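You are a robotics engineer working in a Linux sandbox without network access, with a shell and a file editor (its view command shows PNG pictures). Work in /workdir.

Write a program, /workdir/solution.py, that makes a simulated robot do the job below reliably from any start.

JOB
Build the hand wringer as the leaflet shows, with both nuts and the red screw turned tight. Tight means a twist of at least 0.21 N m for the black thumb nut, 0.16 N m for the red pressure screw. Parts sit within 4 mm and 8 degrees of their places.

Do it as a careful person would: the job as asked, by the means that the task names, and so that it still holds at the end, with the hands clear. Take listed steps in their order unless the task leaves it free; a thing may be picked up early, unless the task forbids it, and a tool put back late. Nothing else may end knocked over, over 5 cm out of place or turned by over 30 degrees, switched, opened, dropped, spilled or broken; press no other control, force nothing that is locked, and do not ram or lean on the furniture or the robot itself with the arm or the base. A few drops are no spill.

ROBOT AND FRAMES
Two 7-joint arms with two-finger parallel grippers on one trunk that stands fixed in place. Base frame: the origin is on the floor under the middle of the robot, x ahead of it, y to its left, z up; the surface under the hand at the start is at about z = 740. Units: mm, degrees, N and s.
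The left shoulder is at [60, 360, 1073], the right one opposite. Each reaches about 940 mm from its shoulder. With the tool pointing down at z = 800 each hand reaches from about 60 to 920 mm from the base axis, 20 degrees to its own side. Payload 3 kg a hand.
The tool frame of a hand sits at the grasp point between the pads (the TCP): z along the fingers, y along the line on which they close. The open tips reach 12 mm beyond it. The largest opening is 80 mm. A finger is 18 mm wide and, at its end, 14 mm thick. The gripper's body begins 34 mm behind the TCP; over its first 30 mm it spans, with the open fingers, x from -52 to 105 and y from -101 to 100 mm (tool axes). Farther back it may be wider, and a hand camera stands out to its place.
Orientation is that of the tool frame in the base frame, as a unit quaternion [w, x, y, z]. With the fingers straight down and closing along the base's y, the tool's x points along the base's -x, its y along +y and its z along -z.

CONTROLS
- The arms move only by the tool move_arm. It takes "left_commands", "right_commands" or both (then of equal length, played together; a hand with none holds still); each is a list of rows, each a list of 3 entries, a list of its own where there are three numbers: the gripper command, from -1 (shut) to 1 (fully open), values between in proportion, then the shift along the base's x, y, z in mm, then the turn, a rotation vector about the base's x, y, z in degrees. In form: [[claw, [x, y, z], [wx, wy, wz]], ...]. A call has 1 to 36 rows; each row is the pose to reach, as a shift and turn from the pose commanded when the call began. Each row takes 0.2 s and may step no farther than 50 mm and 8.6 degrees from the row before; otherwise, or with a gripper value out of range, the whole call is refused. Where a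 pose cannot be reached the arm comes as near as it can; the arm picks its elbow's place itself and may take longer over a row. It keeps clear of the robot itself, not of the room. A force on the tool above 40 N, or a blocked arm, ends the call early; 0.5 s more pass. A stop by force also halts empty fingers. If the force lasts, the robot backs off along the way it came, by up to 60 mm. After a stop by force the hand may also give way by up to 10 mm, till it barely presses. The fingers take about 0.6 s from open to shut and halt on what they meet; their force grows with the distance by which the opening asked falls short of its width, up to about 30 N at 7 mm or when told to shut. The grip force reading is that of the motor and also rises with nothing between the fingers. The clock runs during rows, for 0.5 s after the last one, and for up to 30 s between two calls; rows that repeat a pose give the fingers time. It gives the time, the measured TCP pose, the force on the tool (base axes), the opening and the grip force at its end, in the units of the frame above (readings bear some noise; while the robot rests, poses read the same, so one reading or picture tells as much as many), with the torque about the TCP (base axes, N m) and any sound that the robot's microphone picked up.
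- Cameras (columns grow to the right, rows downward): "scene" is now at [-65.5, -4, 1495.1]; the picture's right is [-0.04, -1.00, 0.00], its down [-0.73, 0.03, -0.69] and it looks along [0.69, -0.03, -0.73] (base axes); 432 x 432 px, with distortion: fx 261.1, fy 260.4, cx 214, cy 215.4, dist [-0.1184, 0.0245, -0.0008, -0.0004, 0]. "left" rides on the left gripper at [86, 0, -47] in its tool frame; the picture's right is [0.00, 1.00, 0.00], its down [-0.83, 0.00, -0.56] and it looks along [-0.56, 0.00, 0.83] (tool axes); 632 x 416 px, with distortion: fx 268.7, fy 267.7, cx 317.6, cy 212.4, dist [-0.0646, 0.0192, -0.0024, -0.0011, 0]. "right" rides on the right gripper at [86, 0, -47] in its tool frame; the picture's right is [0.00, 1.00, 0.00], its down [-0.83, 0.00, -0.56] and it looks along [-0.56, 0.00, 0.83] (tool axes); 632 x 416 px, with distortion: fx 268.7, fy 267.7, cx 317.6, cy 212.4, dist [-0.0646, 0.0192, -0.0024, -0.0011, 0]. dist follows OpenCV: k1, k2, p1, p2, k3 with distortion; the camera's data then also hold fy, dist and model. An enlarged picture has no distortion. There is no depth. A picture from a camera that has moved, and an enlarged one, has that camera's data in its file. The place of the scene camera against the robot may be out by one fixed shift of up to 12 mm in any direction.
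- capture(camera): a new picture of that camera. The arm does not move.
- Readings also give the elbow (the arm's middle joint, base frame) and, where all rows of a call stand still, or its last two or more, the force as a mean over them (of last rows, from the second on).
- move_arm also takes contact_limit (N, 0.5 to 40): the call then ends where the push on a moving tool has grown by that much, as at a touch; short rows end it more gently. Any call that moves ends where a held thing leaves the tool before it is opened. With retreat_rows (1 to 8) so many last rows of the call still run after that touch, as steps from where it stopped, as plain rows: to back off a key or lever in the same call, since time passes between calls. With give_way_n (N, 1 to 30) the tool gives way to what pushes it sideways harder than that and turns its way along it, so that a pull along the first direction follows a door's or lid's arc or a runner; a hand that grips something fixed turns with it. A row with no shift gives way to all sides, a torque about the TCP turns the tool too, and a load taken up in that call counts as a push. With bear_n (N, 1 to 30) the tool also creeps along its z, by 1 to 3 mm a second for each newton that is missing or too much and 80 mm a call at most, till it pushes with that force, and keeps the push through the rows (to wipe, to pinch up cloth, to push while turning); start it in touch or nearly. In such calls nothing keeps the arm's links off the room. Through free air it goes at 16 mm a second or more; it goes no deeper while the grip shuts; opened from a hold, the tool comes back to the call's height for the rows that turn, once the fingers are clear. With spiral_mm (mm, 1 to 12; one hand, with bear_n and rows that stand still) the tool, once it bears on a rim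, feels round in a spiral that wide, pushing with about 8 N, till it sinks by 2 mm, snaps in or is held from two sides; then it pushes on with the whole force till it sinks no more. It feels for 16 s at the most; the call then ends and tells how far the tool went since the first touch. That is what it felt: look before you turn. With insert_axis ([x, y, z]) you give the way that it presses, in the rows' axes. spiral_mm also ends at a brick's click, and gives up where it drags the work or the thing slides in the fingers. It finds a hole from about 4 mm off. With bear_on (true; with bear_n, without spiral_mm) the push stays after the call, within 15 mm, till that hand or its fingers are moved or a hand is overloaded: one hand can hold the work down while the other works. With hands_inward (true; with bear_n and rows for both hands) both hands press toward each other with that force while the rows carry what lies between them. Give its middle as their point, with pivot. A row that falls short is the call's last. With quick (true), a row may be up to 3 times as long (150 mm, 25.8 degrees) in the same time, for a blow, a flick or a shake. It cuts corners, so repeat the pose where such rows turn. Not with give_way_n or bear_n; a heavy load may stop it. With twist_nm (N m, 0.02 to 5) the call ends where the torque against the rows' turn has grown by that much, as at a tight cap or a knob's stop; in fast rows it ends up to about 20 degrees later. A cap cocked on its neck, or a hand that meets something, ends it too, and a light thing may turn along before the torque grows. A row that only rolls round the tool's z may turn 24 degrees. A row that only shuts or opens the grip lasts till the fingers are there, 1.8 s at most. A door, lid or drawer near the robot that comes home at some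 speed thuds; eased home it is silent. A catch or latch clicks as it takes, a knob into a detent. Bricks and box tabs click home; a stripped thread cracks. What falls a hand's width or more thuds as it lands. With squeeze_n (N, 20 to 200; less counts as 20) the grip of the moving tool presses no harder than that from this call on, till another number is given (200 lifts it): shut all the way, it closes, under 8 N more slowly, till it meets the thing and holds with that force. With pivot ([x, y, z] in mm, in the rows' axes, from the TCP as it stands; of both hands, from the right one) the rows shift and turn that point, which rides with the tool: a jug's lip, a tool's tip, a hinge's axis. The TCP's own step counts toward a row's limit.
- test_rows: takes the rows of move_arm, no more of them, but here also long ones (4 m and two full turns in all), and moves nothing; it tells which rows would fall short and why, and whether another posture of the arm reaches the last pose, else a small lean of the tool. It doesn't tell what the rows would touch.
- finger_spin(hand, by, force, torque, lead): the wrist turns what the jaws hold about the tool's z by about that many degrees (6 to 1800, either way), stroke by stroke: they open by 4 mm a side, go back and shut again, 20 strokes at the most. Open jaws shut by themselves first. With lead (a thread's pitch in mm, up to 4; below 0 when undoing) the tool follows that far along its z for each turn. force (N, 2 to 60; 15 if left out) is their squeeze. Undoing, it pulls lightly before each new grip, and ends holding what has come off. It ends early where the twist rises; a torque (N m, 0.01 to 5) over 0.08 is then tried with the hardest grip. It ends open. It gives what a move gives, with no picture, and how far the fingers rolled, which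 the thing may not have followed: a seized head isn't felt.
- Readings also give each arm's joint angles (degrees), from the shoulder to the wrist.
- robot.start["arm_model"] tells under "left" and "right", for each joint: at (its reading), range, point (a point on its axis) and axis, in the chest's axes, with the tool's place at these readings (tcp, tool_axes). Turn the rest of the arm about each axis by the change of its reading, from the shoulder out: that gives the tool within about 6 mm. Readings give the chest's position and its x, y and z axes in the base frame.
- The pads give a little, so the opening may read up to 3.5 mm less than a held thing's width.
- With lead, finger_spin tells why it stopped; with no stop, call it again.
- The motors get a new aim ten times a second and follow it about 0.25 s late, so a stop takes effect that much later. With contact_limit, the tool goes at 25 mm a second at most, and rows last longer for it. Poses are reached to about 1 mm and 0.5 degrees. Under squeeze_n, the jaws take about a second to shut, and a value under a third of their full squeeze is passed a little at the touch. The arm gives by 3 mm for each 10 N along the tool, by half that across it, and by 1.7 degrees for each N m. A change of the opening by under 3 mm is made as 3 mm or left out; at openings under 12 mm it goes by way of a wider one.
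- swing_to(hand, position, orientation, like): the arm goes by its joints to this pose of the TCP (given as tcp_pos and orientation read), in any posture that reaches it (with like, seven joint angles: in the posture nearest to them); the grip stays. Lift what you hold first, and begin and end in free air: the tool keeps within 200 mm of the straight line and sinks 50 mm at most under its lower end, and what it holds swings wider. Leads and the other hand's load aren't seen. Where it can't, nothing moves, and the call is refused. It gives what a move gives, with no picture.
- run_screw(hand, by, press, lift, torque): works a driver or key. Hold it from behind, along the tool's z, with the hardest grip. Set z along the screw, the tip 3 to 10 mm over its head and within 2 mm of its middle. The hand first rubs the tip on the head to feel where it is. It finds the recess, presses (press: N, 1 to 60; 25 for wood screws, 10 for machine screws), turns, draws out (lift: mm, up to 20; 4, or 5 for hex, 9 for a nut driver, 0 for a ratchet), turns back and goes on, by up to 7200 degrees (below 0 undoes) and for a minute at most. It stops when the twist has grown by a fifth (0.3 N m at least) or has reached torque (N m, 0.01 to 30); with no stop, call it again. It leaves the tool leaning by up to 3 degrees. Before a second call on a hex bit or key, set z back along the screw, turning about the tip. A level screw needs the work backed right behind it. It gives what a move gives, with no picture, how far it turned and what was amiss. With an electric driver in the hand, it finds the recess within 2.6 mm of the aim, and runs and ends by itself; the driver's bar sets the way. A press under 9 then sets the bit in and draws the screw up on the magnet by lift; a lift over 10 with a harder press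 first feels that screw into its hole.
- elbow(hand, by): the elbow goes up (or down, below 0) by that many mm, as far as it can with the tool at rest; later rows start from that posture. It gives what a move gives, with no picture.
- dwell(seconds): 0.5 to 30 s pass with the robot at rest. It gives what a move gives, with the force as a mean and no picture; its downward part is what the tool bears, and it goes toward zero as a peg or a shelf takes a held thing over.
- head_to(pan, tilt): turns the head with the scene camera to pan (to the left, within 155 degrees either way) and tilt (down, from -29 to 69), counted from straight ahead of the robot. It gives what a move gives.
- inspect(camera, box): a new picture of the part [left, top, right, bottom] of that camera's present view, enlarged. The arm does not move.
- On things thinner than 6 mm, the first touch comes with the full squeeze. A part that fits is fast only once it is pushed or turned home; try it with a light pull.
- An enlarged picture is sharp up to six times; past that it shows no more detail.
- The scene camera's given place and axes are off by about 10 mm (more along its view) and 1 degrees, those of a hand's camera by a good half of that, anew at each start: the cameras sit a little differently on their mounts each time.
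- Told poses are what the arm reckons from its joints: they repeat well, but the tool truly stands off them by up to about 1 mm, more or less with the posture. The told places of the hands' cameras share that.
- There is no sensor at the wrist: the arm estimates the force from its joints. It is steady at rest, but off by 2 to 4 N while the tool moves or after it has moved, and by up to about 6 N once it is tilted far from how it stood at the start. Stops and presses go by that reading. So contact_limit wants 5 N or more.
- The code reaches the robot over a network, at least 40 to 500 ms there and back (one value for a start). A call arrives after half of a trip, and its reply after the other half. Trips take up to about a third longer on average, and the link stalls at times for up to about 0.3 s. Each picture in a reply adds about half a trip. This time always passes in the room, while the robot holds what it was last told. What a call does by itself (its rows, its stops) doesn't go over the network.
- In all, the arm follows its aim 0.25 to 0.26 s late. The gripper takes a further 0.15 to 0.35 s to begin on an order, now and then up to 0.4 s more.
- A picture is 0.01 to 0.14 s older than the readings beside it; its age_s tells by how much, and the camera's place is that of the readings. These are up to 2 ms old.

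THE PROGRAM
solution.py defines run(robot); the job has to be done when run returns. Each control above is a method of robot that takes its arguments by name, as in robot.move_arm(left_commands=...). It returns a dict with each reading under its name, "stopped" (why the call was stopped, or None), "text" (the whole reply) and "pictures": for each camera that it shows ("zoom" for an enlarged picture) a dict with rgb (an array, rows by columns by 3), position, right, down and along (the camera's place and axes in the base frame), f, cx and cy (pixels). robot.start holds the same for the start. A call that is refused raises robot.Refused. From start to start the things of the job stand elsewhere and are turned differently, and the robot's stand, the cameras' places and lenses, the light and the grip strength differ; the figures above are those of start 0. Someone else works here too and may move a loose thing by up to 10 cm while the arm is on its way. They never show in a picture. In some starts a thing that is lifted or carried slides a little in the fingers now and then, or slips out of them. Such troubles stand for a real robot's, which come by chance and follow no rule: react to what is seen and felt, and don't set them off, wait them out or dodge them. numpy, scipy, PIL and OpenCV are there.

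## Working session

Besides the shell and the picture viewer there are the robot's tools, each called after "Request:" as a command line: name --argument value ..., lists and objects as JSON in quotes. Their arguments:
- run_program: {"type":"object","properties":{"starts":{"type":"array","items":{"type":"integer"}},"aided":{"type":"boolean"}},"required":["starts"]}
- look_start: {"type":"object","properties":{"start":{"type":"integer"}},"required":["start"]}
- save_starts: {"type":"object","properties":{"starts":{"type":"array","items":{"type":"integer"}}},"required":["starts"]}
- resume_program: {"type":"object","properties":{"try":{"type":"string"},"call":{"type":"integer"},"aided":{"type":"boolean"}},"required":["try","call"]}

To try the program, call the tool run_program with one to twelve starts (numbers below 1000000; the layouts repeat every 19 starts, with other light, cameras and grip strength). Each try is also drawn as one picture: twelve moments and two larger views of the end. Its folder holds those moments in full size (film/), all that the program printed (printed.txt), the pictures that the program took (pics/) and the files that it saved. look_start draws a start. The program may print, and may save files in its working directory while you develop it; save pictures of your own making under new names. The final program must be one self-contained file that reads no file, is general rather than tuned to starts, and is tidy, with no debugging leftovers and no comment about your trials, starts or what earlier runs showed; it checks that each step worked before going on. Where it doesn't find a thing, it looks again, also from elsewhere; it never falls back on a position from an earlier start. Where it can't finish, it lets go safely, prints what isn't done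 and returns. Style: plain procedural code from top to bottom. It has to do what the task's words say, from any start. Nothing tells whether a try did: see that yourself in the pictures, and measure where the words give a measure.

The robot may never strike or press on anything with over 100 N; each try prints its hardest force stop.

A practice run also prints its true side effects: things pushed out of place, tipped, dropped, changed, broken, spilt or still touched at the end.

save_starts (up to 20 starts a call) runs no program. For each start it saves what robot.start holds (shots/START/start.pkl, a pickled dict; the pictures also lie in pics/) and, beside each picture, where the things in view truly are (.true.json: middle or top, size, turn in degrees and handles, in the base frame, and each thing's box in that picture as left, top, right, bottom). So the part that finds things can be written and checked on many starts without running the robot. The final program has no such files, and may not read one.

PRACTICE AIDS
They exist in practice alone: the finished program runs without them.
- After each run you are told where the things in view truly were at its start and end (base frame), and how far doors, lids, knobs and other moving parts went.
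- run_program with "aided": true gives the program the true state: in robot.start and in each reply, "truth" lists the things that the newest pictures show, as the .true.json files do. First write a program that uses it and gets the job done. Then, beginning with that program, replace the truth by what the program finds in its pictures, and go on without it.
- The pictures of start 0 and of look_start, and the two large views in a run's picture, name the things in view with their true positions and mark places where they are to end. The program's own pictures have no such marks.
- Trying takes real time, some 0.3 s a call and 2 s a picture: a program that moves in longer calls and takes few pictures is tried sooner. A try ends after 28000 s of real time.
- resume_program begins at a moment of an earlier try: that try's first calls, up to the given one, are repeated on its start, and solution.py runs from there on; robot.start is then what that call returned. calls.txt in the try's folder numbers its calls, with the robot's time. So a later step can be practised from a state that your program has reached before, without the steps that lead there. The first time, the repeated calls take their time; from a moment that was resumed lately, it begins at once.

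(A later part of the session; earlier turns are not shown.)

```bash
cd /workdir && cat src/g_survey.py src/h_locate.py src/i_plan.py src/j_handle.py
```

```text
# ---------------------------------------------------------------- getting to know the table

SURE = 0.45
NEAR = (6, 4, 2.5, 1.5, 1)


def set_up(robot):
    job = Record(robot=robot, kit=kit(), done=[])
    job.arms = [Record(name=name, side=side, shoulder=np.array([60, 360 * side, 1073]), opening=80, held=None,
                       park=shift(400, 480 * side, 1100) @ turn(-60 * side * Z) @ DOWN) for name, side in (('left', 1), ('right', -1))]
    read(job, robot.start)
    pictures = robot.start['pictures']
    job.scene = Record(name='scene', arm=None, lens=pictures['scene'], place=None, mount=np.eye(4), gain=(0.98, 1, 1.1))
    for arm in job.arms:
        arm.camera = Record(name=arm.name, arm=arm, lens=pictures[arm.name], mount=np.eye(4), gain=job.scene.gain,
                            place=inverse(arm.tool) @ camera_pose(pictures[arm.name]))
    job.frame, job.board = Record(shape=frame_shape(), pose=None), Record(shape=board_shape(), pose=None)
    job.leaflet = Record(shape=leaflet_shape(800), pose=None)
    holder = kind('screw holder', holder_shape(), [None], [], [], spread=(6, 6, 3, 2, 2, 12))
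    job.parts = [Record(**vars(sort), pose=None, seat=None) for sort in job.kit + [holder] for _ in sort.seats]
    job.bodies = [job.frame, job.board, job.leaflet] + job.parts
    return job


def turn_head(job, pan, tilt):
    order(job, 'head_to', pan=float(pan), tilt=float(tilt))
    job.scene.place = camera_pose(order(job, 'capture', camera='scene')['pictures']['scene'])


def find_frame(job):
    """Finds the frame roughly with the scene camera and turns the head to it."""
    frame, floor = job.frame, 740 + BOARD_HEIGHT
    for pan in (0, 30, -30):
        turn_head(job, pan, 47)
        centre = apply(turn(pan * Z), (590, 0, floor))
        picture = photograph(job, job.scene, centre[None], 420)
        best = 0.4, None
        for _, pose in guesses([picture], shape(frame.shape.solids[:2]), UPRIGHT, centre, 300, floor + 4, 3):
            frame.pose = pose
            fit([picture], [frame], [], [freedom([frame], (15, 15, 10, 1, 1, 3))], (14, 9, 5, 3))
            score = support([picture], frame, [])
            if score > best[0]:
                best = score, frame.pose
        frame.pose = best[1]
        if frame.pose is not None:
            balance_white(job, job.scene, [picture])
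            label = frame.shape.solids[1].corners * (1, 0.8, 1) * 0.5 + frame.shape.solids[1].corners.mean(0) * 0.5
            frame.pose = max((frame.pose, frame.pose @ HALF_TURN),
                             key=lambda pose: sample(picture.rgb, project(picture, apply(pose, label))[None])[..., 0].sum())
            frame.pose = job.board.pose = shift(*frame.pose[:2, 3], floor) @ turn(turn_vector(frame.pose)[2] * Z)
            job.leaflet.pose = frame.pose @ shift(120, 0, -BOARD_HEIGHT)
            return
    raise Unfinished('the frame was not found')


def survey(job, arm, target, radius, views):
    target, pictures = apply(job.frame.pose, target), []
    for distance, heading, slant in views:
        if travel(job, arm, viewpoint(arm, target, distance, heading * arm.side, slant)):
            pictures.append(photograph(job, arm.camera, target[None], radius))
    if len(pictures) < 2:
        raise Unfinished('the table could not be looked over')
    return pictures


def survey_board(job, arm):
    return survey(job, arm, job.board.shape.middle + 340 * arm.side * Y, 260, [(400, 0, 28), (400, -90, 15), (380, -170, 20)])


def survey_frame(job, arm):
    return survey(job, arm, (-40, 0, 90), 170, [(380, -150, 35), (360, -70, 45), (380, 15, 30)])


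def calibrate(job, views):
    """Finds the frame exactly, and how each camera truly sits on its mount."""
    frame, board = job.frame, job.board
    for arm, pictures in zip(job.arms, views):
        balance_white(job, arm.camera, pictures)
        fit(pictures, [frame], [frame, board], [freedom([frame, board], (15, 15, 1, 0.05, 0.05, 2)), freedom(pictures, (8, 0.7))],
            (30, 18, 10, 6, 3))
    everything = sum(views, [])
    fit(everything, [frame, board], [frame, board], [freedom([frame, board], (5, 5, 1, 0.05, 0.05, 1))]
        + [freedom(pictures, (4, 0.4)) for pictures in views] + [freedom([p], (0.4, 0.06)) for p in everything], (3, 2, 1.5))
    for arm, pictures in zip(job.arms, views):
        errors = np.array([inverse(picture.told) @ picture.pose for picture in pictures])
        arm.camera.mount = twist(np.r_[errors[:, :3, 3].mean(0), turn_vector(errors).mean(0)])


def calibrate_scene(job):
    pictures = [photograph(job, job.scene, corners(body), 40) for body in (job.frame, job.board)]
    fit(pictures, [job.frame], known(job), [freedom(pictures, (10, 1))], (40, 25, 14, 8))
    fit(pictures, [job.frame, job.board], known(job), [freedom(pictures, (10, 1))], (8, 5, 3, 2))
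    job.scene.mount = inverse(pictures[0].told) @ pictures[0].pose


def find_leaflet(job, arm):
    """Looks behind the arm's half of the board for the leaning plane on which two pictures show the same print.
    Until it is found, the whole back of the board counts as blocked."""
    pictures = []
    for y in (220, 400):
        target = apply(job.frame.pose, (230, y * arm.side, 120))
        if not travel(job, arm, viewpoint(arm, target, 400, 0, 55)):
            return False
        pictures.append(photograph(job, arm.camera, target[None], 400))
    sideways, up = np.meshgrid(np.arange(-450, 451, 5), np.arange(10, 270, 5))
    grid = np.dstack([up * 0.5, sideways, up * 0.866])
    greys = [np.log(picture.levels[1][..., 0] + 20) for picture in pictures]
    best = 0.5, None
    for x, yaw in product(range(110, 300, 5), range(-20, 21, 2)):
        pose = job.frame.pose @ shift(x, 310 * arm.side, -BOARD_HEIGHT) @ turn(yaw * Z)
        pixels = [project(picture, apply(pose, grid)) for picture in pictures]
        a, b = (image - cv2.blur(image, (7, 7)) for image in map(sample, greys, np.divide(pixels, 2)))
        agreement = 2 * a * b / (cv2.blur(a * a + b * b, (7, 7)) + 0.005) * np.all(list(map(in_picture, pictures, pixels)), 0)
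        agreement = ndimage.uniform_filter1d(agreement.mean(0), 84, mode='constant')
        if agreement.max() > best[0]:
            best = agreement.max(), pose @ shift(y=sideways[0, agreement.argmax()])
    if best[1] is not None:
        job.leaflet.shape, job.leaflet.pose = leaflet_shape(235), best[1]
    return best[1] is not None


def take_stock(job, pictures):
    """Searches both halves of the board for the parts whose places are not known, the big ones first."""
    centres = [apply(job.frame.pose, job.board.shape.middle + 270 * side * Y) for side in (1, -1)]
    for part in 2 * sorted(job.parts, key=lambda part: -np.prod((part.shape.high - part.shape.low)[:2])):
        if part.pose is None:
            score, pose = best_of(search(pictures, part, known(job), centre, 330, job.frame.pose[2, 3]) for centre in centres)
            part.pose = pose if score > SURE + 0.05 else None


def get_to_know(job):
    for arm in job.arms:
        slide(job, arm, arm.park, 45)
    find_frame(job)
    views = [(survey_board(job, arm), survey_frame(job, arm)) for arm in job.arms]
    calibrate(job, [board + frame for board, frame in views])
    if not find_leaflet(job, job.arms[1]):
        find_leaflet(job, job.arms[0])
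    take_stock(job, views[0][0] + views[1][0])
    for arm in job.arms:
        travel(job, arm, arm.park)
    calibrate_scene(job)


# ---------------------------------------------------------------- finding a part again

def best_view(job, part, arms, pictures):
    """The arm and the tool pose that show a part best, from another side than the pictures do."""
    land, bodies, points, target = terrain(job), [part] + known(job, part), probes(part)[::3], middle(part)
    near = 170 + norm(part.shape.high - part.shape.low) / 3
    best = np.inf, None, None
    for arm in arms:
        tools = np.array([viewpoint(arm, target, distance, heading * arm.side, slant) for distance, heading, slant
                          in product((near, near + 70), range(-180, 61, 20), (10, 28, 45, 60))])
        costs = stance_cost(land, arm, shift(z=-25) @ tools, np.full(len(tools), 80))
        for tool, cost in zip(tools[np.isfinite(costs)], costs[np.isfinite(costs)]):
            eye = apply(tool, arm.camera.place[:3, 3])
            hidden = (cast(eye, unit(points - eye), bodies + hand_bodies(tool, 80)).owner != 0).mean()
            effort = norm(tool[:3, 3] - arm.tool[:3, 3]) / 500 + norm(turn_vector(tool @ inverse(arm.tool))) / 250
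            repeat = sum(max(0, 60 - angle(target - eye, picture.pose[:3, 2])) for picture in pictures)
            cost = cost / 2 + 8 * hidden + norm(target - eye) / 70 + effort + repeat / 8
            if cost < best[0]:
                best = cost, arm, tool
    return best[1:]


def look_closely(job, part):
    """Looks from two sides, if need be from three, at where a part should be; tells whether it is there."""
    pictures, arms, others = [], job.arms, known(job, part)
    for _ in range(3):
        arm, tool = best_view(job, part, arms, pictures)
        if arm is not None and travel(job, arm, tool):
            pictures.append(photograph(job, arm.camera, corners(part), 25))
            arms = [arm]
        if len(pictures) < 2:
            continue
        score, pose = refine(pictures, part, others, part.pose, NEAR)
        if score < 0.65:
            floor = max(corners(part)[:, 2].min(), job.frame.pose[2, 3])
            score, pose = best_of([(score + 0.03, pose), search(pictures, part, others, middle(part), 30, floor)]
                                  + [refine(pictures, part, others, shift(z=z) @ part.pose, NEAR) for z in range(8, part.drop + 9, 8)])
        if score > SURE + 0.1 * (len(pictures) < 3):
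            part.pose = pose
            if angle(pose[:3, 2], Z) < 6 and part.shape.high[1] < 50:
                part.pose = turn_about(middle(part), swing(pose[:3, 2], Z)) @ pose
            return True
    return False


def look_everywhere(job, part):
    """Goes over the table again, and then over the frame if the part is still missing."""
    pictures = [picture for arm in job.arms for picture in survey_board(job, arm)]
    for loose in job.parts:
        if loose.seat is None and loose.pose is not None:
            score, pose = refine(pictures, loose, known(job, loose), loose.pose, NEAR)
            loose.pose = pose if score > SURE else None
    take_stock(job, pictures)
    if part.pose is None:
        pictures = [picture for arm in job.arms for picture in survey_frame(job, arm)]
        centre = job.frame.pose[:3, 3]
        score, pose = best_of(search(pictures, part, known(job), centre, 160, centre[2] + z) for z in (11, 94, 135, 175, 205))
        part.pose = pose if score > SURE else None


def locate(job, part):
    for _ in range(3):
        if part.pose is None:
            look_everywhere(job, part)
        if part.pose is not None and look_closely(job, part):
            return
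        part.pose = None
    raise Unfinished(f'the {part.name} is nowhere to be seen')


# ---------------------------------------------------------------- choosing a grip

def plan(job, part, goals, goal_costs, fingers):
    """The cheapest way to take a part from where it lies to one of the goals, or None.
    fingers: whether their room at the goal has to be checked."""
    land, best = terrain(job, part), None
    picks = np.array([part.pose @ same @ grip.pose for grip in part.grips for same in part.alike])
    openings = np.repeat([grip.opening for grip in part.grips], len(part.alike))
    for arm in job.arms:
        costs = stance_cost(land, arm, picks, openings).reshape(len(part.grips), -1)
        costs += max(0, -arm.side * part.pose[1, 3] - 60) / 100 + np.array([[grip.cost] for grip in part.grips])
        for k in np.argsort(costs.min(1)):
            if costs[k].min() >= (best.cost if best else np.inf):
                break
            grip = part.grips[k]
            tools = goals @ grip.pose
            totals = costs[k].min() + goal_costs(land, arm, tools)
            totals += stance_cost(land, arm, tools, np.full(len(tools), grip.opening) if fingers else None)
            if totals.min() < (best.cost if best else np.inf):
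                best = Record(cost=totals.min(), arm=arm, grip=grip, same=part.alike[costs[k].argmin()], goal=goals[totals.argmin()])
    return best


def spin_cost(land, arm, tools):
    """How awkward a stroke of half a turn is from each tool pose."""
    return np.max([stance_cost(land, arm, tools @ turn(a * Z)) for a in (0, 60, 120, 180)], axis=0)


def plan_seating(job, part, seat):
    goals = np.array([shift(z=part.drop) @ seat @ same for same in part.alike + [turn(a * Y) for a in part.rolls]])

    def goal_costs(land, arm, tools):
        costs = 2.0 * (np.arange(len(tools)) >= len(part.alike))
        if part.pitch:
            same_side = (tools[:, :3, 0] @ -X).clip(0)
            costs += 2 * same_side + 0.4 * spin_cost(land, arm, tools).clip(0, 5)
        return costs

    return plan(job, part, goals, goal_costs, False)


def resting_places(job, part):
    """Poses in which a part can be put down on a free patch of the board, and their costs: upright is cheapest."""
    land, floor = terrain(job, part), job.frame.pose[2, 3]
    room = cv2.distanceTransform(np.uint8(land.maps[..., 0] < floor + 8), cv2.DIST_L2, 3)
    flat = cv2.distanceTransform(np.uint8(np.abs(land.maps[..., 0] - floor) < 3), cv2.DIST_L2, 3)
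    spots = apply(job.frame.pose, list(product(range(-210, 81, 15), range(-400, 401, 20), [0])))
    columns, rows = (spots[:, :2] - land.origin).round().astype(int).T
    merits = room[rows, columns].clip(0, 130) + 4 * flat[rows, columns].clip(0, 45) - np.abs(spots[:, 1]) / 8
    goals, costs, body = [], [], skin(part.shape, 10)
    for side in (1, -1):
        spot = spots[np.argmax(merits - 1000 * (side * spots[:, 1] < 40))]
        for rest, axis, lean, spin in product(part.rests, (X, Y), (0, 12, -12, 22, -22), ALL_ROUND[::2]):
            if (lean == 0 and axis is Y) or (lean != 0 and part.shape.high[1] > 50):
                continue
            pose = spin @ turn(lean * axis) @ rest @ shift(*-part.shape.middle)
            goals.append(shift(*spot) @ pose)
            costs.append(angle(rest[:3, 2], Z) / 6 + abs(lean) / 8)
    goals = np.array(goals)
    sunk = headroom(land, goals, body)
    goals[:, 2, 3] -= sunk[:, 0]
    lowest = (goals[:, 2, :3] @ body.T).min(1) + goals[:, 2, 3]
    return goals, np.where(lowest + sunk[:, 0] - sunk[:, -1] < floor + 8, costs + (lowest - floor) / 2, np.inf)


def plan_regrip(job, part):
    goals, costs = resting_places(job, part)
    return plan(job, part, goals, lambda *_: costs, True)


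def plan_spin(job, part):
    """How to take a threaded part from straight above."""
    land = terrain(job, part)
    grip = min(part.grips, key=lambda grip: grip.cost + angle(grip.pose[:3, 2], -Z))
    tools = part.pose @ np.array(part.alike) @ grip.pose
    costs = np.array([spin_cost(land, arm, tools) + norm(arm.tool[:3, 3] - part.pose[:3, 3]) / 500 for arm in job.arms])
    side, k = np.unravel_index(costs.argmin(), costs.shape)
    return Record(arm=job.arms[side], grip=grip, same=part.alike[k]) if np.isfinite(costs.min()) else None


# ---------------------------------------------------------------- handling a part

HOVER = 55
NUDGES = [(0, 0), (0, 0), (0.8, 0), (-0.8, 0), (0, 0.8), (0, -0.8), (0, 0)]


def above(tool):
    """The pose from which the tool comes down with the fingers passing on both sides of a part."""
    return shift(*HOVER * unit(Z - tool[:3, 1] * tool[2, 1])) @ tool


def let_go(job, arm, opening):
    arm.held = None
    set_fingers(job, arm, opening)
    slide(job, arm, above(arm.tool), 9)
    arm.opening = 80


def grasp(job, part, move):
    """Checks from just above that the part is still there, comes down and closes; tells whether it is held."""
    arm, grip = move.arm, move.grip
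    part.pose = part.pose @ move.same
    arm.opening = min(grip.opening, 80)
    if travel(job, arm, above(part.pose @ grip.pose), HOVER):
        picture = photograph(job, arm.camera, corners(part), 12)
        trial = Record(shape=part.shape, pose=part.pose)
        fit([picture], [trial], known(job, part), [freedom([trial], (3, 3, 0.02, 0.01, 0.01, 2), shift(*middle(part)))], NEAR)
        if support([picture], trial, known(job, part)) > SURE - 0.1 and norm(middle(trial) - middle(part)) < 5:
            part.pose = trial.pose
            tool = part.pose @ grip.pose
            if feel(job, arm, tool, via=[above(tool)]) or norm(arm.tool[:3, 3] - tool[:3, 3]) < 3:
                set_fingers(job, arm, 0)
                if abs(arm.gap - grip.width) < 4:
                    arm.held, arm.hold, arm.width = part, inverse(grip.pose), arm.gap
                    return True
            else:
                part.pose = None
            let_go(job, arm, grip.opening)
    arm.opening = 80
    return False


def holding(arm):
    return arm.gap > arm.width - 7


def measure(job, arm, host):
    """Finds how the held part sits against its host, with the hand's and the head's camera; tells whether it could."""
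    part, pose = arm.held, arm.held.pose
    others = known(job, part)
    region = np.vstack([corners(part), corners(part) - 14 * Z])
    pictures = [photograph(job, arm.camera, region, 12), photograph(job, job.scene, region, 25)]
    results = []
    for pivot in (0, 12, -12, 25, -25, 45, -45):
        part.pose = turn_about(arm.tool[:3, 3], pivot * arm.tool[:3, 1]) @ pose
        in_hand = freedom([part], (4, 0.3, 4, 0.1, 5, 0.1), arm.tool)
        fit(pictures, [part], others, [in_hand, freedom([part], np.divide(part.spread, 12))], (9, 6, 4, 2.5))
        results.append((min(support([picture], part, others) for picture in pictures) + 0.1 * (pivot == 0), part.pose))
        if results[-1][0] > 0.55:
            break
    part.pose = best_of(results)[1]
    fit(pictures, [part, host], [part] + others,
        [freedom([part], (2, 0.15, 2, 0.1, 2, 0.1), arm.tool), freedom([part], np.divide(part.spread, 30)),
         freedom([part, pictures[0]], (0.8, 0.1), arm.tool), freedom(pictures[:1], (0.4, 0.1)), freedom(pictures[1:], (1, 0.1))],
        (3, 2, 1.5, 1, 1))
    if support(pictures, part, others) < SURE - 0.1:
        part.pose = pose
        return False
    arm.hold = inverse(arm.tool) @ part.pose
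    return True


def line_up(job, arm, goal, host):
    """Brings the held part to a goal in free air, by sight; tells whether it is still held and seen."""
    part = arm.held
    ends = np.outer((1, -1), Y) * part.shape.high[1]
    for _ in range(3):
        if not (holding(arm) and measure(job, arm, host)):
            return False
        target = nearest(part, goal)
        if np.abs((apply(target, ends) - apply(part.pose, ends)) * (1, 1, 0.25)).max() < 0.4:
            break
        feel(job, arm, target @ inverse(arm.hold))
    return True


def insert(job, arm, seat, host):
    """Takes the held part down to its seat, stage by stage; tells whether it got there."""
    part = arm.held
    heights = part.stages + [part.drop - 1]
    if not (travel(job, arm, shift(z=heights[0] + 30) @ seat @ inverse(arm.hold)) and holding(arm) and measure(job, arm, host)):
        return False
    last = shift(z=part.drop + 4) @ nearest(part, seat) @ inverse(arm.hold)
    if not np.isfinite(stance_cost(terrain(job, part), arm, last[None])[0]):
        return False
    feel(job, arm, shift(z=heights[0]) @ nearest(part, seat) @ inverse(arm.hold), 5)
    stage, nudges = 0, list(NUDGES)
    while nudges and line_up(job, arm, shift(*nudges[0], heights[stage]) @ seat, host):
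        feel(job, arm, shift(*nudges[0], heights[stage + 1]) @ nearest(part, seat) @ inverse(arm.hold))
        through = misfit(part, shift(z=heights[stage + 1]) @ seat)[0] < 4
        if through and stage + 2 < len(heights):
            stage += 1
            continue
        if through and holding(arm) and measure(job, arm, host):
            ends = np.outer((1, -1), Y) * part.shape.high[1]
            if (apply(part.pose, ends) - apply(nearest(part, seat), ends))[:, 2].max() < part.drop + 3:
                return True
        nudges.pop(0)
        slide(job, arm, shift(z=heights[stage] + nearest(part, seat)[2, 3] - part.pose[2, 3]) @ arm.tool, 5)
    return False


def put_down(job, arm):
    """Sets the held part on a free patch of the board, as upright as the grip allows, and lets go."""
    part = arm.held
    goals, costs = resting_places(job, part)
    for height in (45, -1):
        tools = goals @ inverse(arm.hold)
        totals = costs + stance_cost(terrain(job, part), arm, tools, np.full(len(tools), arm.gap + 8))
        if height < 0:
            totals = totals.clip(0, 40) + norm(tools - arm.tool, axis=(1, 2)) / 10 + norm(turn_vector(tools @ inverse(arm.tool))) / 8
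        tool = shift(z=height) @ tools[totals.argmin()]
        if height < 0:
            feel(job, arm, tool, via=between(arm, arm.tool, shift(z=25) @ tool, 5))
        elif travel(job, arm, tool) and holding(arm):
            measure(job, arm, job.board)
        elif holding(arm):
            raise Unfinished(f'there is no room to put the {part.name} down')
        else:
            break
    lost = not holding(arm)
    let_go(job, arm, arm.width + 14)
    if lost:
        part.pose = None


def tighten(job, arm):
    """Spins the held part down its thread and lets go; tells whether the twist rose to its torque."""
    part, arm.held = arm.held, None
    start, rolled, stopped = arm.tool[2, 3], 0, None
    while stopped is None and rolled < 360 * (part.drop + 3) / part.pitch:
        reply = order(job, 'finger_spin', hand=arm.name, by=720, lead=part.pitch, torque=part.torque)
        rolled, stopped = rolled + max(reply['fingers rolled'], 360), reply['stopped']
    part.pose = shift(z=arm.tool[2, 3] - start) @ part.pose
    let_go(job, arm, arm.width + 16)
    return stopped is not None and 'torque asked' in stopped


def coaxial(job, arm):
    """Whether the held part can be spun just as it is held."""
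    off_axis = norm(inverse(arm.hold)[:2, 3])
    return (angle(arm.tool[:3, 2], -Z) < 3 and off_axis < 1.5
            and np.isfinite(spin_cost(terrain(job, arm.held), arm, arm.tool[None])[0]))


def install(job, part, seat):
    """Works on one part until it is seen in its seat and, if it has a thread, has been felt tight."""
    host = next((other for other in job.parts if other.name == part.host), job.frame)
    goal = host.pose @ (seat if host is job.frame else inverse(host.seat) @ seat)
    tight = not part.pitch
    for _ in range(9):
        locate(job, part)
        off, turned = misfit(part, goal)
        if off < 3.3 and turned < 6 and tight:
            part.seat = seat
            return
        off_thread, tilt = misfit(part, shift(z=part.drop / 2) @ goal)
        if part.pitch and off_thread < part.drop / 2 + 4 and tilt < 15:
            part.pose = turn_about(middle(part), swing(part.pose[:3, 2], Z)) @ part.pose
            move = plan_spin(job, part)
            tight = move is not None and grasp(job, part, move) and tighten(job, move.arm)
            continue
        direct = plan_seating(job, part, goal)
        move = direct or plan_regrip(job, part)
        if move is None:
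            raise Unfinished(f'the {part.name} cannot be gripped where it lies')
        arm = move.arm
        if not grasp(job, part, move):
            continue
        if direct and off < 3.3:
            feel(job, arm, shift(z=-part.drop) @ move.goal @ inverse(arm.hold))
            let_go(job, arm, arm.width + part.release)
            continue
        slide(job, arm, above(arm.tool), 9)
        if direct and holding(arm) and insert(job, arm, shift(z=-part.drop) @ move.goal, host):
            if part.pitch and coaxial(job, arm):
                tight = tighten(job, arm)
            else:
                let_go(job, arm, arm.width + part.release)
                part.pose = part.pose if part.pitch else nearest(part, goal)
        elif holding(arm):
            put_down(job, arm)
        else:
            let_go(job, arm, arm.width)
            part.pose = None
    raise Unfinished(f'the {part.name} would not go into its place')


def run(robot):
    job = set_up(robot)
    try:
        get_to_know(job)
        for sort in job.kit:
            for seat in sort.seats:
                spare = [part for part in job.parts if part.name == sort.name and part.seat is None]
                install(job, min(spare, key=lambda part: np.inf if part.pose is None else -part.pose[2, 2]), seat)
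    except (Unfinished, robot.Refused) as trouble:
        print('Stopped:', trouble)
    for arm in job.arms:
        if arm.held is not None:
            put_down(job, arm)
    for arm in job.arms:
        travel(job, arm, arm.park)
    missing = [part.name for part in job.parts if part.grips and part.seat is None]
    print('Not done: ' + ', '.join(missing) if missing else 'The wringer is built.')
```

```bash
cd /workdir && cat src/c_vision.py src/d_search.py; cat dev/mk.py dev/hook.py dev/hook2.py dev/k1.py dev/e8.py
```

```text
# ---------------------------------------------------------------- fitting outlines to pictures

# Mean and spread of log(red / green) and log(blue / green) for each colour, after white balance.
HUES = np.array([(-0.62, -0.25, 0.24, 0.12), (1.05, 0.02, 0.4, 0.14), (0.2, -0.31, 0.07, 0.1), (0.22, -0.7, 0.16, 0.22),
                 (0.0, 0.0, 0.06, 0.05), (-0.055, 0.11, 0.06, 0.06), (-0.05, 0.08, 0.09, 0.08), (-0.27, 0.23, 0.06, 0.06),
                 (0, 0, 9, 9)] + [(-0.02, 0.04, 0.1, 0.1)] * 3)


def hue(rgb):
    logs = np.log(rgb + 8)
    return logs[..., ::2] - logs[..., 1:2]


def likeness(rgb, colour):
    """From 0 to 1: how well pixels match a colour, whatever their brightness."""
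    darkness = 8 / (rgb.mean(-1, keepdims=True) + 8)
    wanted = HUES[colour]
    off = (hue(rgb) - wanted[..., :2] * (1 - darkness)) / np.hypot(wanted[..., 2:], 0.2 * darkness)
    return 1 / (1 + (dot(off, off) / 3) ** 3)


def project(picture, points):
    local = (points - picture.pose[:3, 3]) @ picture.pose[:3, :3]
    return local[..., :2] / np.maximum(local[..., 2:], 1) * picture.focal + picture.centre


def in_picture(picture, pixels, border=4):
    return ((pixels > border) & (pixels < np.array(picture.rgb.shape[1::-1]) - 1 - border)).all(-1)


def sample(image, pixels):
    return cv2.remap(image, pixels.astype(np.float32), None, cv2.INTER_LINEAR, borderMode=cv2.BORDER_REPLICATE)


def outline(picture, body, bodies, most):
    """Points on the edges of a body that the picture should show, with the way across each edge."""
    eye, axes, edges = picture.pose[:3, 3], body.pose[:3, :3], body.shape.edges
    ray = edges[:, :3] - (eye - body.pose[:3, 3]) @ axes
    front_a, front_b = dot(ray, edges[:, 6:9]) < 0, dot(ray, edges[:, 9:12]) < 0
    crease = front_a & front_b & (dot(edges[:, 6:9], edges[:, 9:12]) < 0.5)
    chosen = np.flatnonzero((front_a != front_b) | crease)
    chosen = chosen[in_picture(picture, project(picture, apply(body.pose, edges[chosen, :3])))]
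    stride = max(1.0, len(chosen) / most)
    chosen = chosen[np.arange(0, len(chosen) - 0.5, stride).astype(int)]
    edges, crease, piece = edges[chosen], crease[chosen], body.shape.edge_solid[chosen]
    across = np.cross(edges[:, 3:6], unit(ray[chosen]))
    length = edges[:, 12] * stride * norm(across, axis=1)
    across = unit(across) * np.where(dot(across, edges[:, 6:9] + edges[:, 9:12]) < 0, -1, 1)[:, None]
    cut = edges[:, 13] * np.minimum(dot(across, edges[:, 6:9]), dot(across, edges[:, 9:12])).clip(0)
    cut[dot(edges[:, 6:9], edges[:, 9:12]) > 0.5] = 0
    points, across = apply(body.pose, edges[:, :3]), across @ axes.T
    count = len(points)
    rays = unit(np.vstack([points - 0.3 * across, points + 0.3 * across]) - eye)
    met = cast(eye, rays, [body] + [b for b in bodies if b is not body] + picture.robot)
    colour, behind = met.colour[:count], met.colour[count:]
    own = (met.owner == 0) & (met.piece == np.tile(piece, 2))
    drop = met.depth[count:] - norm(points - eye, axis=1)
    keep = own[:count] & np.where(crease, own[count:] | (colour != behind), (drop > 3) | (colour != behind))
    keep &= (drop > -3) & (colour != MIRROR)
    return Record(points=(points - cut[:, None] * across)[keep], across=across[keep], length=length[keep],
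                  colour=colour[keep], behind=behind[keep])


def find_edges(picture, line, reach):
    """Adds to each outline point the three likeliest edges within reach: their offsets in mm and their merits."""
    local = line.across @ picture.pose[:3, :2]
    line.pixel = (line.points - picture.pose[:3, 3]) @ picture.pose[:3, 2] * norm(local, axis=1) / picture.focal
    level = int(np.clip(np.ceil(np.log2(reach / np.median(line.pixel) / 22)), 0, len(picture.levels) - 1))
    step = 2.0 ** level
    half = int(np.clip(reach / np.median(line.pixel) / step, 3, 40)) + 3
    normal = unit(local) * step
    grid = project(picture, line.points)[:, None] + np.arange(-half, half + 1)[:, None] * normal[:, None]
    sideways = (normal[:, ::-1] * (1, -1))[:, None]
    profile = sum(sample(picture.levels[level], (grid + k * sideways) / step) for k in (-1.5, 0, 1.5)) / 3
    slope = ndimage.gaussian_filter1d(profile, 1.0, axis=1, order=1)
    profile = ndimage.gaussian_filter1d(profile, 0.7, axis=1)
    tint = slope - unit(profile) * dot(slope, unit(profile))[..., None]
    strength = np.sqrt(dot(slope, slope) + 8 * dot(tint, tint))
    before, peak, after = strength[:, 2:-4], strength[:, 3:-3], strength[:, 4:-2]
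    inner, outer, colour = profile[:, :-6], profile[:, 6:], line.colour[:, None]
    contrast = (peak / (profile[:, 3:-3].mean(2) + 40) / 0.04) ** 2
    merit = contrast / (1 + contrast) * (peak >= before) * (peak > after) * (0.05 + 0.95 * likeness(inner, colour))
    distinct = norm(HUES[line.colour, :2] - HUES[line.behind, :2], axis=1) > 0.22
    merit *= 1 - 0.9 * likeness(outer, colour) * (distinct & (line.colour != HOLE))[:, None]
    darker = (line.colour == HOLE) | ((line.colour == BLACK) & np.isin(line.behind, (ROOM, WOOD, WHITE)))
    merit[darker[:, None] & (inner.sum(2) > outer.sum(2))] *= 0.2
    place = np.arange(3 - half, half - 2) + (0.5 * (after - before) / np.maximum(2 * peak - before - after, 1e-6)).clip(-1, 1)
    best = np.argsort(-merit * (1 - 0.4 * (place / half) ** 2), axis=1)[:, :3]
    line.offsets = np.take_along_axis(place, best, 1) * step * line.pixel[:, None]
    line.merits = np.take_along_axis(merit, best, 1)
    line.weight = line.length / np.maximum(4, 10 * line.pixel) * np.where(line.colour == line.behind, 0.25, 1)
    line.noise = np.hypot(0.25, 0.5 * line.pixel)


def leverage(line, axes):
    """How far each outline point moves across its edge for a shift (mm) and a turn (degrees) in these axes."""
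    across = line.across @ axes[:3, :3]
    return np.hstack([across, np.radians(np.cross((line.points - axes[:3, 3]) @ axes[:3, :3], across))])


def freedom(things, spread, axes=None):
    """Lets bodies or pictures move together in a fit, by about this spread in the given axes or their own."""
    local = np.eye(4) if axes is None else inverse(things[0].pose) @ axes
    return Record(things=things, spread=np.repeat(spread, 6 // len(spread)), local=local)


def fit(pictures, targets, bodies, freedoms, reaches, most=400):
    """Moves what is free until the outlines of the targets lie on the edges in the pictures."""
    stiffness = np.concatenate([free.spread for free in freedoms]) ** -2.0
    total = np.zeros(len(stiffness))
    for reach in reaches:
        lines, rows = [], []
        for picture, body in product(pictures, targets):
            line = outline(picture, body, bodies, most)
            if len(line.points) < 5:
                continue
            find_edges(picture, line, reach)
            block = np.zeros((len(line.points), len(freedoms), 6))
            for k, free in enumerate(freedoms):
                for thing in free.things:
                    if thing is body or thing is picture:
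                        block[:, k] = leverage(line, thing.pose @ free.local) * (1 if thing is body else -1)
            lines.append(line)
            rows.append(block.reshape(len(block), -1))
        if not lines:
            break
        rows = np.vstack(rows)
        offsets, merits, weight, noise = (np.concatenate([getattr(line, name) for line in lines])
                                          for name in ('offsets', 'merits', 'weight', 'noise'))
        change = np.zeros(len(total))
        for share in (0.6, 0.6, 0.45, 0.35, 0.25, 0.2, 0.15, 0.15):
            width = np.hypot(noise, share * reach)[:, None]
            belief = merits ** 2 * np.exp(-0.5 * ((offsets - (rows @ change)[:, None]) / width) ** 2)
            belief *= (weight / np.hypot(noise, 0.1 * reach) ** 2 / (belief.sum(1) + 0.15))[:, None]
            change = np.linalg.solve((rows.T * belief.sum(1)) @ rows + np.diag(stiffness),
                                     rows.T @ dot(belief, offsets) - stiffness * total)
        total += change
        for free, part in zip(freedoms, change.reshape(-1, 6)):
            for thing in free.things:
                thing.pose = thing.pose @ free.local @ twist(part) @ inverse(free.local)


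def support(pictures, body, bodies):
    """The share of a body's outline that the pictures confirm, in the direction where it is least."""
    seen, expected = np.zeros((3, 3)), np.zeros((3, 3))
    for picture in pictures:
        line = outline(picture, body, bodies, 500)
        if len(line.points) >= 5:
            find_edges(picture, line, 2)
            found = (line.merits * (np.abs(line.offsets) < 2.5 * line.noise[:, None])).max(1)
            seen += (line.across.T * line.weight * np.minimum(1, 2 * found)) @ line.across
            expected += (line.across.T * line.weight) @ line.across
    if np.trace(expected) < 2:
        return 0.0
    return linalg.eigvalsh(seen + 0.03 * np.trace(seen) * np.eye(3), expected + 0.03 * np.trace(expected) * np.eye(3))[0]


def camera_pose(data):
    pose = shift(*data['position'])
    pose[:3, :3] = Rotation.from_matrix(np.column_stack([data['right'], data['down'], data['along']])).as_matrix()
    return pose


def make_picture(data, mount, gain, robot):
    levels = [data['rgb'].astype(np.float32) * np.float32(gain)]
    for _ in range(3):
        levels.append(cv2.pyrDown(levels[-1]))
    return Record(rgb=levels[0], levels=levels, told=camera_pose(data), pose=camera_pose(data) @ mount,
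                  focal=data['f'], centre=np.array([data['cx'], data['cy']]), robot=robot)


# ---------------------------------------------------------------- searching for a thing

CELL = 2.0


def top_view(form, rest):
    """The colours of a shape that lies this way up, seen from above, one pixel to a cell."""
    half = int(norm(form.high - form.low) / 2 / CELL) + 6
    body = Record(shape=form, pose=rest @ shift(*-form.middle))
    image = np.full((2 * half + 1, 2 * half + 1), ROOM, np.uint8)
    for piece in sorted(form.solids, key=lambda s: apply(body.pose, s.corners)[:, 2].max()):
        pixels = (apply(body.pose, piece.corners)[:, :2] / CELL + half) * 16
        cv2.fillConvexPoly(image, cv2.convexHull(pixels.round().astype(np.int32)), int(piece.colour), shift=4)
    return image


def edge_field(image, softness):
    """Two channels that hold the doubled direction of the edges, as long as the edges are strong."""
    image = image.reshape(*image.shape[:2], -1)
    gy, gx = (ndimage.gaussian_filter(image, (0.7, 0.7, 0), order=order) for order in ((1, 0, 0), (0, 1, 0)))
    return np.dstack([dot(gx, gx) - dot(gy, gy), 2 * dot(gx, gy)]) / (dot(gx, gx) + dot(gy, gy) + softness ** 2)[..., None]


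def guesses(pictures, form, rest, centre, radius, floor, count):
    """The likeliest poses, with their scores, of a shape that lies this way up on a floor near a centre."""
    view = top_view(form, rest)
    half = len(view) // 2
    lying = rest @ shift(*-form.middle)
    heights = apply(lying, form.corners)[:, 2]
    main = apply(lying, form.solids[0].corners)[:, 2]
    level = floor - heights.min() + 0.3 * main.min() + 0.7 * main.max()
    steps = np.arange(-int(radius / CELL) - half, int(radius / CELL) + half + 1) * CELL
    grid = np.dstack([*np.meshgrid(centre[0] + steps, centre[1] + steps), np.full((len(steps),) * 2, level)])
    shares = np.bincount(view.ravel())[:HOLE]
    colours = np.argsort(-shares)[:2]
    ground, views = np.zeros((len(steps), len(steps), 4), np.float32), np.zeros((len(steps), len(steps), 1), np.float32)
    for picture in pictures:
        pixels = project(picture, grid)
        zoom = int(np.clip(np.log2(CELL * picture.focal / norm(picture.pose[:3, 3] - grid.mean((0, 1)))), 0, 3))
        rgb = sample(picture.levels[zoom], pixels / 2 ** zoom)
        shown = in_picture(picture, pixels)[..., None]
        ground += shown * np.dstack([likeness(rgb, colour) for colour in colours] + [edge_field(np.log(rgb + 25), 0.07)])
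        views += shown
    ground /= np.maximum(views, 1)
    inside = (view != ROOM).astype(np.float32)
    ring = cv2.dilate(inside, np.ones((11, 11))) - cv2.dilate(inside, np.ones((5, 5)))
    rim = cv2.GaussianBlur(edge_field(inside, 0.2), (0, 0), 0.8)
    layers = [((view == c) / max(shares[c], 1) - 0.5 * ring / ring.sum()) * shares[c] ** 0.5 / (shares[colours] ** 0.5).sum()
              for c in colours]
    template = np.dstack(layers + [rim / norm(rim, axis=2).sum()]).astype(np.float32)
    best = np.full((len(steps) - 2 * half,) * 2, -9.0)
    yaws = np.zeros(best.shape)
    for yaw in np.arange(0, 360, 3 if half > 40 else 15):
        turned = cv2.warpAffine(template, cv2.getRotationMatrix2D((half, half), -float(yaw), 1), view.shape)
        turned[..., 2:] = turned[..., 2:] @ turn(2 * yaw * Z)[:2, :2].T
        score = cv2.matchTemplate(ground, turned, cv2.TM_CCORR)
        yaws[score > best] = yaw
        best = np.maximum(best, score)
    peaks = sorted(np.argwhere(best == ndimage.maximum_filter(best, 13)), key=lambda at: -best[tuple(at)])[:count]
    return [(best[row, column], shift(*grid[row + half, column + half, :2], floor - heights.min())
             @ turn(yaws[row, column] * Z) @ lying) for row, column in peaks]


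def probes(body):
    """About a hundred points inside a body, half of them just under its edges."""
    form = body.shape
    chosen = np.arange(0, len(form.edges), len(form.edges) // 100 + 1)
    centres = np.array([piece.corners.mean(0) for piece in form.solids])[form.edge_solid[chosen]]
    return apply(body.pose, centres + (form.edges[chosen, :3] - centres) * np.resize([0.87, 0.4], (len(chosen), 1)))


def overlap(body, others):
    """The share of a body that would lie inside other bodies."""
    points = probes(body)
    inside = np.zeros(len(points), bool)
    for other in others:
        planes = other.shape.planes @ inverse(other.pose)
        outside = np.maximum.reduceat(points @ planes[:, :3].T + planes[:, 3], other.shape.starts, axis=1)
        inside |= (outside < 0).any(1) & ~(outside[:, other.shape.colours == HOLE] < 2).any(1)
    return inside.mean()


def refine(pictures, part, others, pose, reaches, spread=None):
    """Fits a part from a first guess; gives a score and the pose."""
    trial = Record(shape=part.shape, pose=pose)
    fit(pictures, [trial], others, [freedom([trial], spread or part.spread)], reaches, 300)
    return support(pictures, trial, others) - overlap(trial, others), trial.pose


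def best_of(results):
    return max(results, key=lambda result: result[0], default=(0.0, None))


def search(pictures, part, others, centre, radius, floor):
    """The best score and pose for a part near a centre."""
    found = [guess for rest in part.rests + part.leans for guess in guesses(pictures, part.shape, rest, centre, radius, floor, 6)]
    trials = [min((Record(shape=part.shape, pose=shift(z=rise) @ pose) for rise in (-BOARD_HEIGHT, 0, 6)),
                  key=lambda trial: overlap(trial, others)) for _, pose in sorted(found, key=lambda guess: -guess[0])]
    trials = [trial for trial in trials if overlap(trial, others) < 0.25][:2 + len(found) // 3]
    return best_of(refine(pictures, part, others, trial.pose, (10, 7, 4, 2.5, 1.5)) for trial in trials)


import glob,sys,os
s=''.join(open(f).read() for f in sorted(glob.glob('/workdir/src/*.py')))
for f in sys.argv[1:]:
    if f!='clean': s+=open(f).read()
if 'clean' not in sys.argv:
    s+=open('/workdir/dev/hook.py').read().replace('#MORE',open('/workdir/dev/hook2.py').read() if os.path.exists('/workdir/dev/hook2.py') else '')
open('/workdir/solution.py','w').write(s.rstrip()+'\n'); compile(s,'s','exec'); print(len(s.split('\n')),'lines')

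# ---- development hooks (not part of the final program)
import pickle as _pk, time as _time, traceback as _tb, io as _io
np.set_printoptions(precision=2,suppress=True,linewidth=200)
_J={}
def log(*a):
    with open(_J.get('logfile','log.txt'),'a') as f: print('%6.1f #%d'%(_J.get('t',0),_J.get('n',0)),*a,file=f)
def vec(T): return None if T is None else np.r_[T[:3,3],turn_vector(T)].round(2)
class _Rec:
    def __init__(s,r):
        s.r=r; s.start=r.start; s.Refused=r.Refused; s.f=None
        if not _J.get('replay'): s.f=_J['rec']=_io.BytesIO(); s.dump('start',{},r.start)
    def dump(s,n,k,r):
        if s.f is None: return
        r=dict(r); r['pictures']={c:dict(p,rgb=cv2.imencode('.png',p['rgb'],[cv2.IMWRITE_PNG_COMPRESSION,1])[1] if n=='start' else None) for c,p in r.get('pictures',{}).items()}
        _pk.dump((n,k,r),s.f); s.f.flush()
    def __getattr__(s,n):
        def f(**k):
            r=getattr(s.r,n)(**k); s.dump(n,k,r); _J['n']=_J.get('n',0)+1; _J['t']=r.get('time_s',_J.get('t',0))
            if 'truth' in r: _J['truth']=r['truth']
            if n in('elbow','swing_to'): log('   ',n,k['hand'],r[k['hand']+'_joint angles'],r['stopped'] or '')
            if n in('move_arm','finger_spin'):
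                h=k.get('hand') or ('left' if 'left_commands' in k else 'right')
                if r['stopped'] or n=='finger_spin' or norm(r[h+'_contact_force'])>9: log('   ',n,h,r[h+'_tcp_pos'],'F',r[h+'_contact_force'],'o',r[h+'_opening'],r.get('fingers rolled',''),(r['stopped'] or '')[:150])
            return r
        return f
def _wrap(name,after):
    if name not in globals(): return
    g=globals()[name]
    def f(*a,**k):
        t=_time.process_time(); r=g(*a,**k); _J['dt']=round(_time.process_time()-t,1); after(r,*a,**k); return r
    globals()[name]=f
def rel(T): return None if T is None else vec(inverse(_J['job'].frame.pose)@T).round(1)
_wrap('set_up',lambda r,*a:_J.update(job=r))
_wrap('find_frame',lambda r,job:log('frame',vec(job.frame.pose),job.scene.gain,_J['dt']))
_wrap('calibrate',lambda r,job,v:log('calibrated',vec(job.frame.pose),*[(vec(a.camera.mount),a.camera.gain) for a in job.arms],_J['dt']))
_wrap('calibrate_scene',lambda r,job:log('scene',vec(job.scene.mount),_J['dt']))
_wrap('travel',lambda r,job,arm,goal,*a,**k:r or log('TRAVEL FAILED',arm.name,vec(goal),vec(arm.tool)))
#MORE
_run=run
def run(robot):
    try: _run(_Rec(robot))
    except EOFError: raise
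    except Exception: log(_tb.format_exc()); print(_tb.format_exc()[-600:])
    log('end cpu',_time.process_time())
    if 'rec' in _J:
        with open('rec.pkl','wb') as f: f.write(_J['rec'].getvalue())
_wrap('support',lambda r,*a:_J.update(sup=round(float(r),2)))
_wrap('find_leaflet',lambda r,job,arm:log('leaflet',r,rel(job.leaflet.pose)))
_wrap('take_stock',lambda r,job,p:log('stock',_J['dt'],[(p.name[:9],None if p.pose is None else rel(p.pose)[:3].round().tolist()) for p in job.parts if p.seat is None]))
_wrap('look_closely',lambda r,job,part:log('look',part.name,r,rel(part.pose),_J['sup'],_J['dt']))
_wrap('plan',lambda r,job,part,*a:log('plan',part.name,*((None,) if r is None else (r.arm.name,round(r.cost,1),'w',r.grip.width,r.grip.opening,'pick',rel(part.pose@r.same@r.grip.pose@DOWN),'put',rel(r.goal@r.grip.pose@DOWN))),_J['dt']))
_wrap('grasp',lambda r,job,part,m:log('grasp',r,m.arm.gap,rel(part.pose),_J['sup']))
_wrap('measure',lambda r,job,arm,h:log('  measure',r,rel(arm.held.pose),'tool in part',vec(inverse(arm.hold)@DOWN).round(1),_J['sup'],_J['dt']))
_wrap('insert',lambda r,job,arm,*a:log('insert',r,arm.gap))
_wrap('put_down',lambda r,*a:log('put down'))
_wrap('tighten',lambda r,*a:log('tighten',r))
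_wrap('install',lambda r,job,part,seat:log('DONE',part.name,np.round(misfit(part,job.frame.pose@seat),1)))
exec(open('/workdir/dev/lib.py').read())
def records(d):
    out=[]; f=open(d+'/rec.pkl','rb')
    try:
        while True: out.append(pickle.load(f))
    except EOFError: return out
def fk(model,q,chest):
    T=shift(*chest); pts=[]; axs=[]
    J=[dict(point=p,axis=a,at=t) for p,a,t in zip(model['point'],model['axis'],model['at'])]
    for j,a in zip(J,q):
        pts.append(apply(T,j['point'])); axs.append(T[:3,:3]@j['axis']); T=T@turn_about(np.array(j['point'],float),np.array(j['axis'])*(a-j['at']))
    return np.array(pts),np.array(axs)
def samples(pat):
  D=[]
  for d in sorted(glob.glob(pat)):
    R=records(d); job=Record(arms=[Record(name=n,side=s,shoulder=np.array([60,360*s,1073]),held=None) for n,s in (('left',1),('right',-1))])
    for l in open(d+'/log.txt'):
        if 'POSE' in l and 'True' in l:
            n,k,r=R[int(l.split('#')[1].split()[0])]; read(job,r); arm=job.arms['right' in l]
            D.append((d[-2:],Record(**vars(arm)),*fk(R[0][2]['arm_model'][arm.name],arm.joints,(0,0,1073))))
  return D
if sys.argv[0].endswith('k1.py'):
  D=samples(sys.argv[1])
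  print('now vs fk',max(norm(forearm_now(a)[:3,3]-P[5]) for d,a,P,A in D),max(angle(forearm_now(a)[:3,0],a.side*A[4]) for d,a,P,A in D),max(angle(forearm_now(a)[:3,1],-a.side*A[5]) for d,a,P,A in D))
  for BLEND in (0,.1,.2,.6,.4):
    E=[norm(posture(a,a.tool[None])[0][0][:3,3]-P[5]) for d,a,P,A in D]; print(BLEND,np.percentile(E,[50,80,90,95,100]))
  for (d,a,P,A),e in zip(D,E):
    if e>15 or abs(a.joints[2])>60: print(d,a.name[0],a.tool[:3,3].round(),a.tool[:3,2].round(2),a.joints.round(),round(e),posture(a,a.tool[None])[1].round(1))


def run(robot):
    job=set_up(robot)
    for arm in job.arms: slide(job,arm,arm.park,45)
    find_frame(job)
    job.bodies.append(Record(shape=shape([box((-260,130),(-520,480),(0,45),ROOM)]),pose=job.frame.pose))
    job.leaflet.pose=job.leaflet.pose@shift(15,-800,0)
    rng=np.random.default_rng(int(job.frame.pose[0,3]*10)); land=terrain(job)
    for arm in job.arms:
        n=0
        while n<22:
            a=rng.uniform(0,6.283); t=rng.choice([0,15,30,45,58])
            T=job.frame.pose@shift(rng.uniform(-210,130),arm.side*rng.uniform(-100,520),85)@turn(t*np.array([np.cos(a),np.sin(a),0]))@turn(rng.uniform(-180,180)*Z)@DOWN
            if stance_cost(land,arm,T[None],np.array([80]))[0]-t/25<3:
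                n+=1; log('POSE',arm.name,rel(T@DOWN),travel(job,arm,T),vec(inverse(T)@arm.tool).round(1))
```

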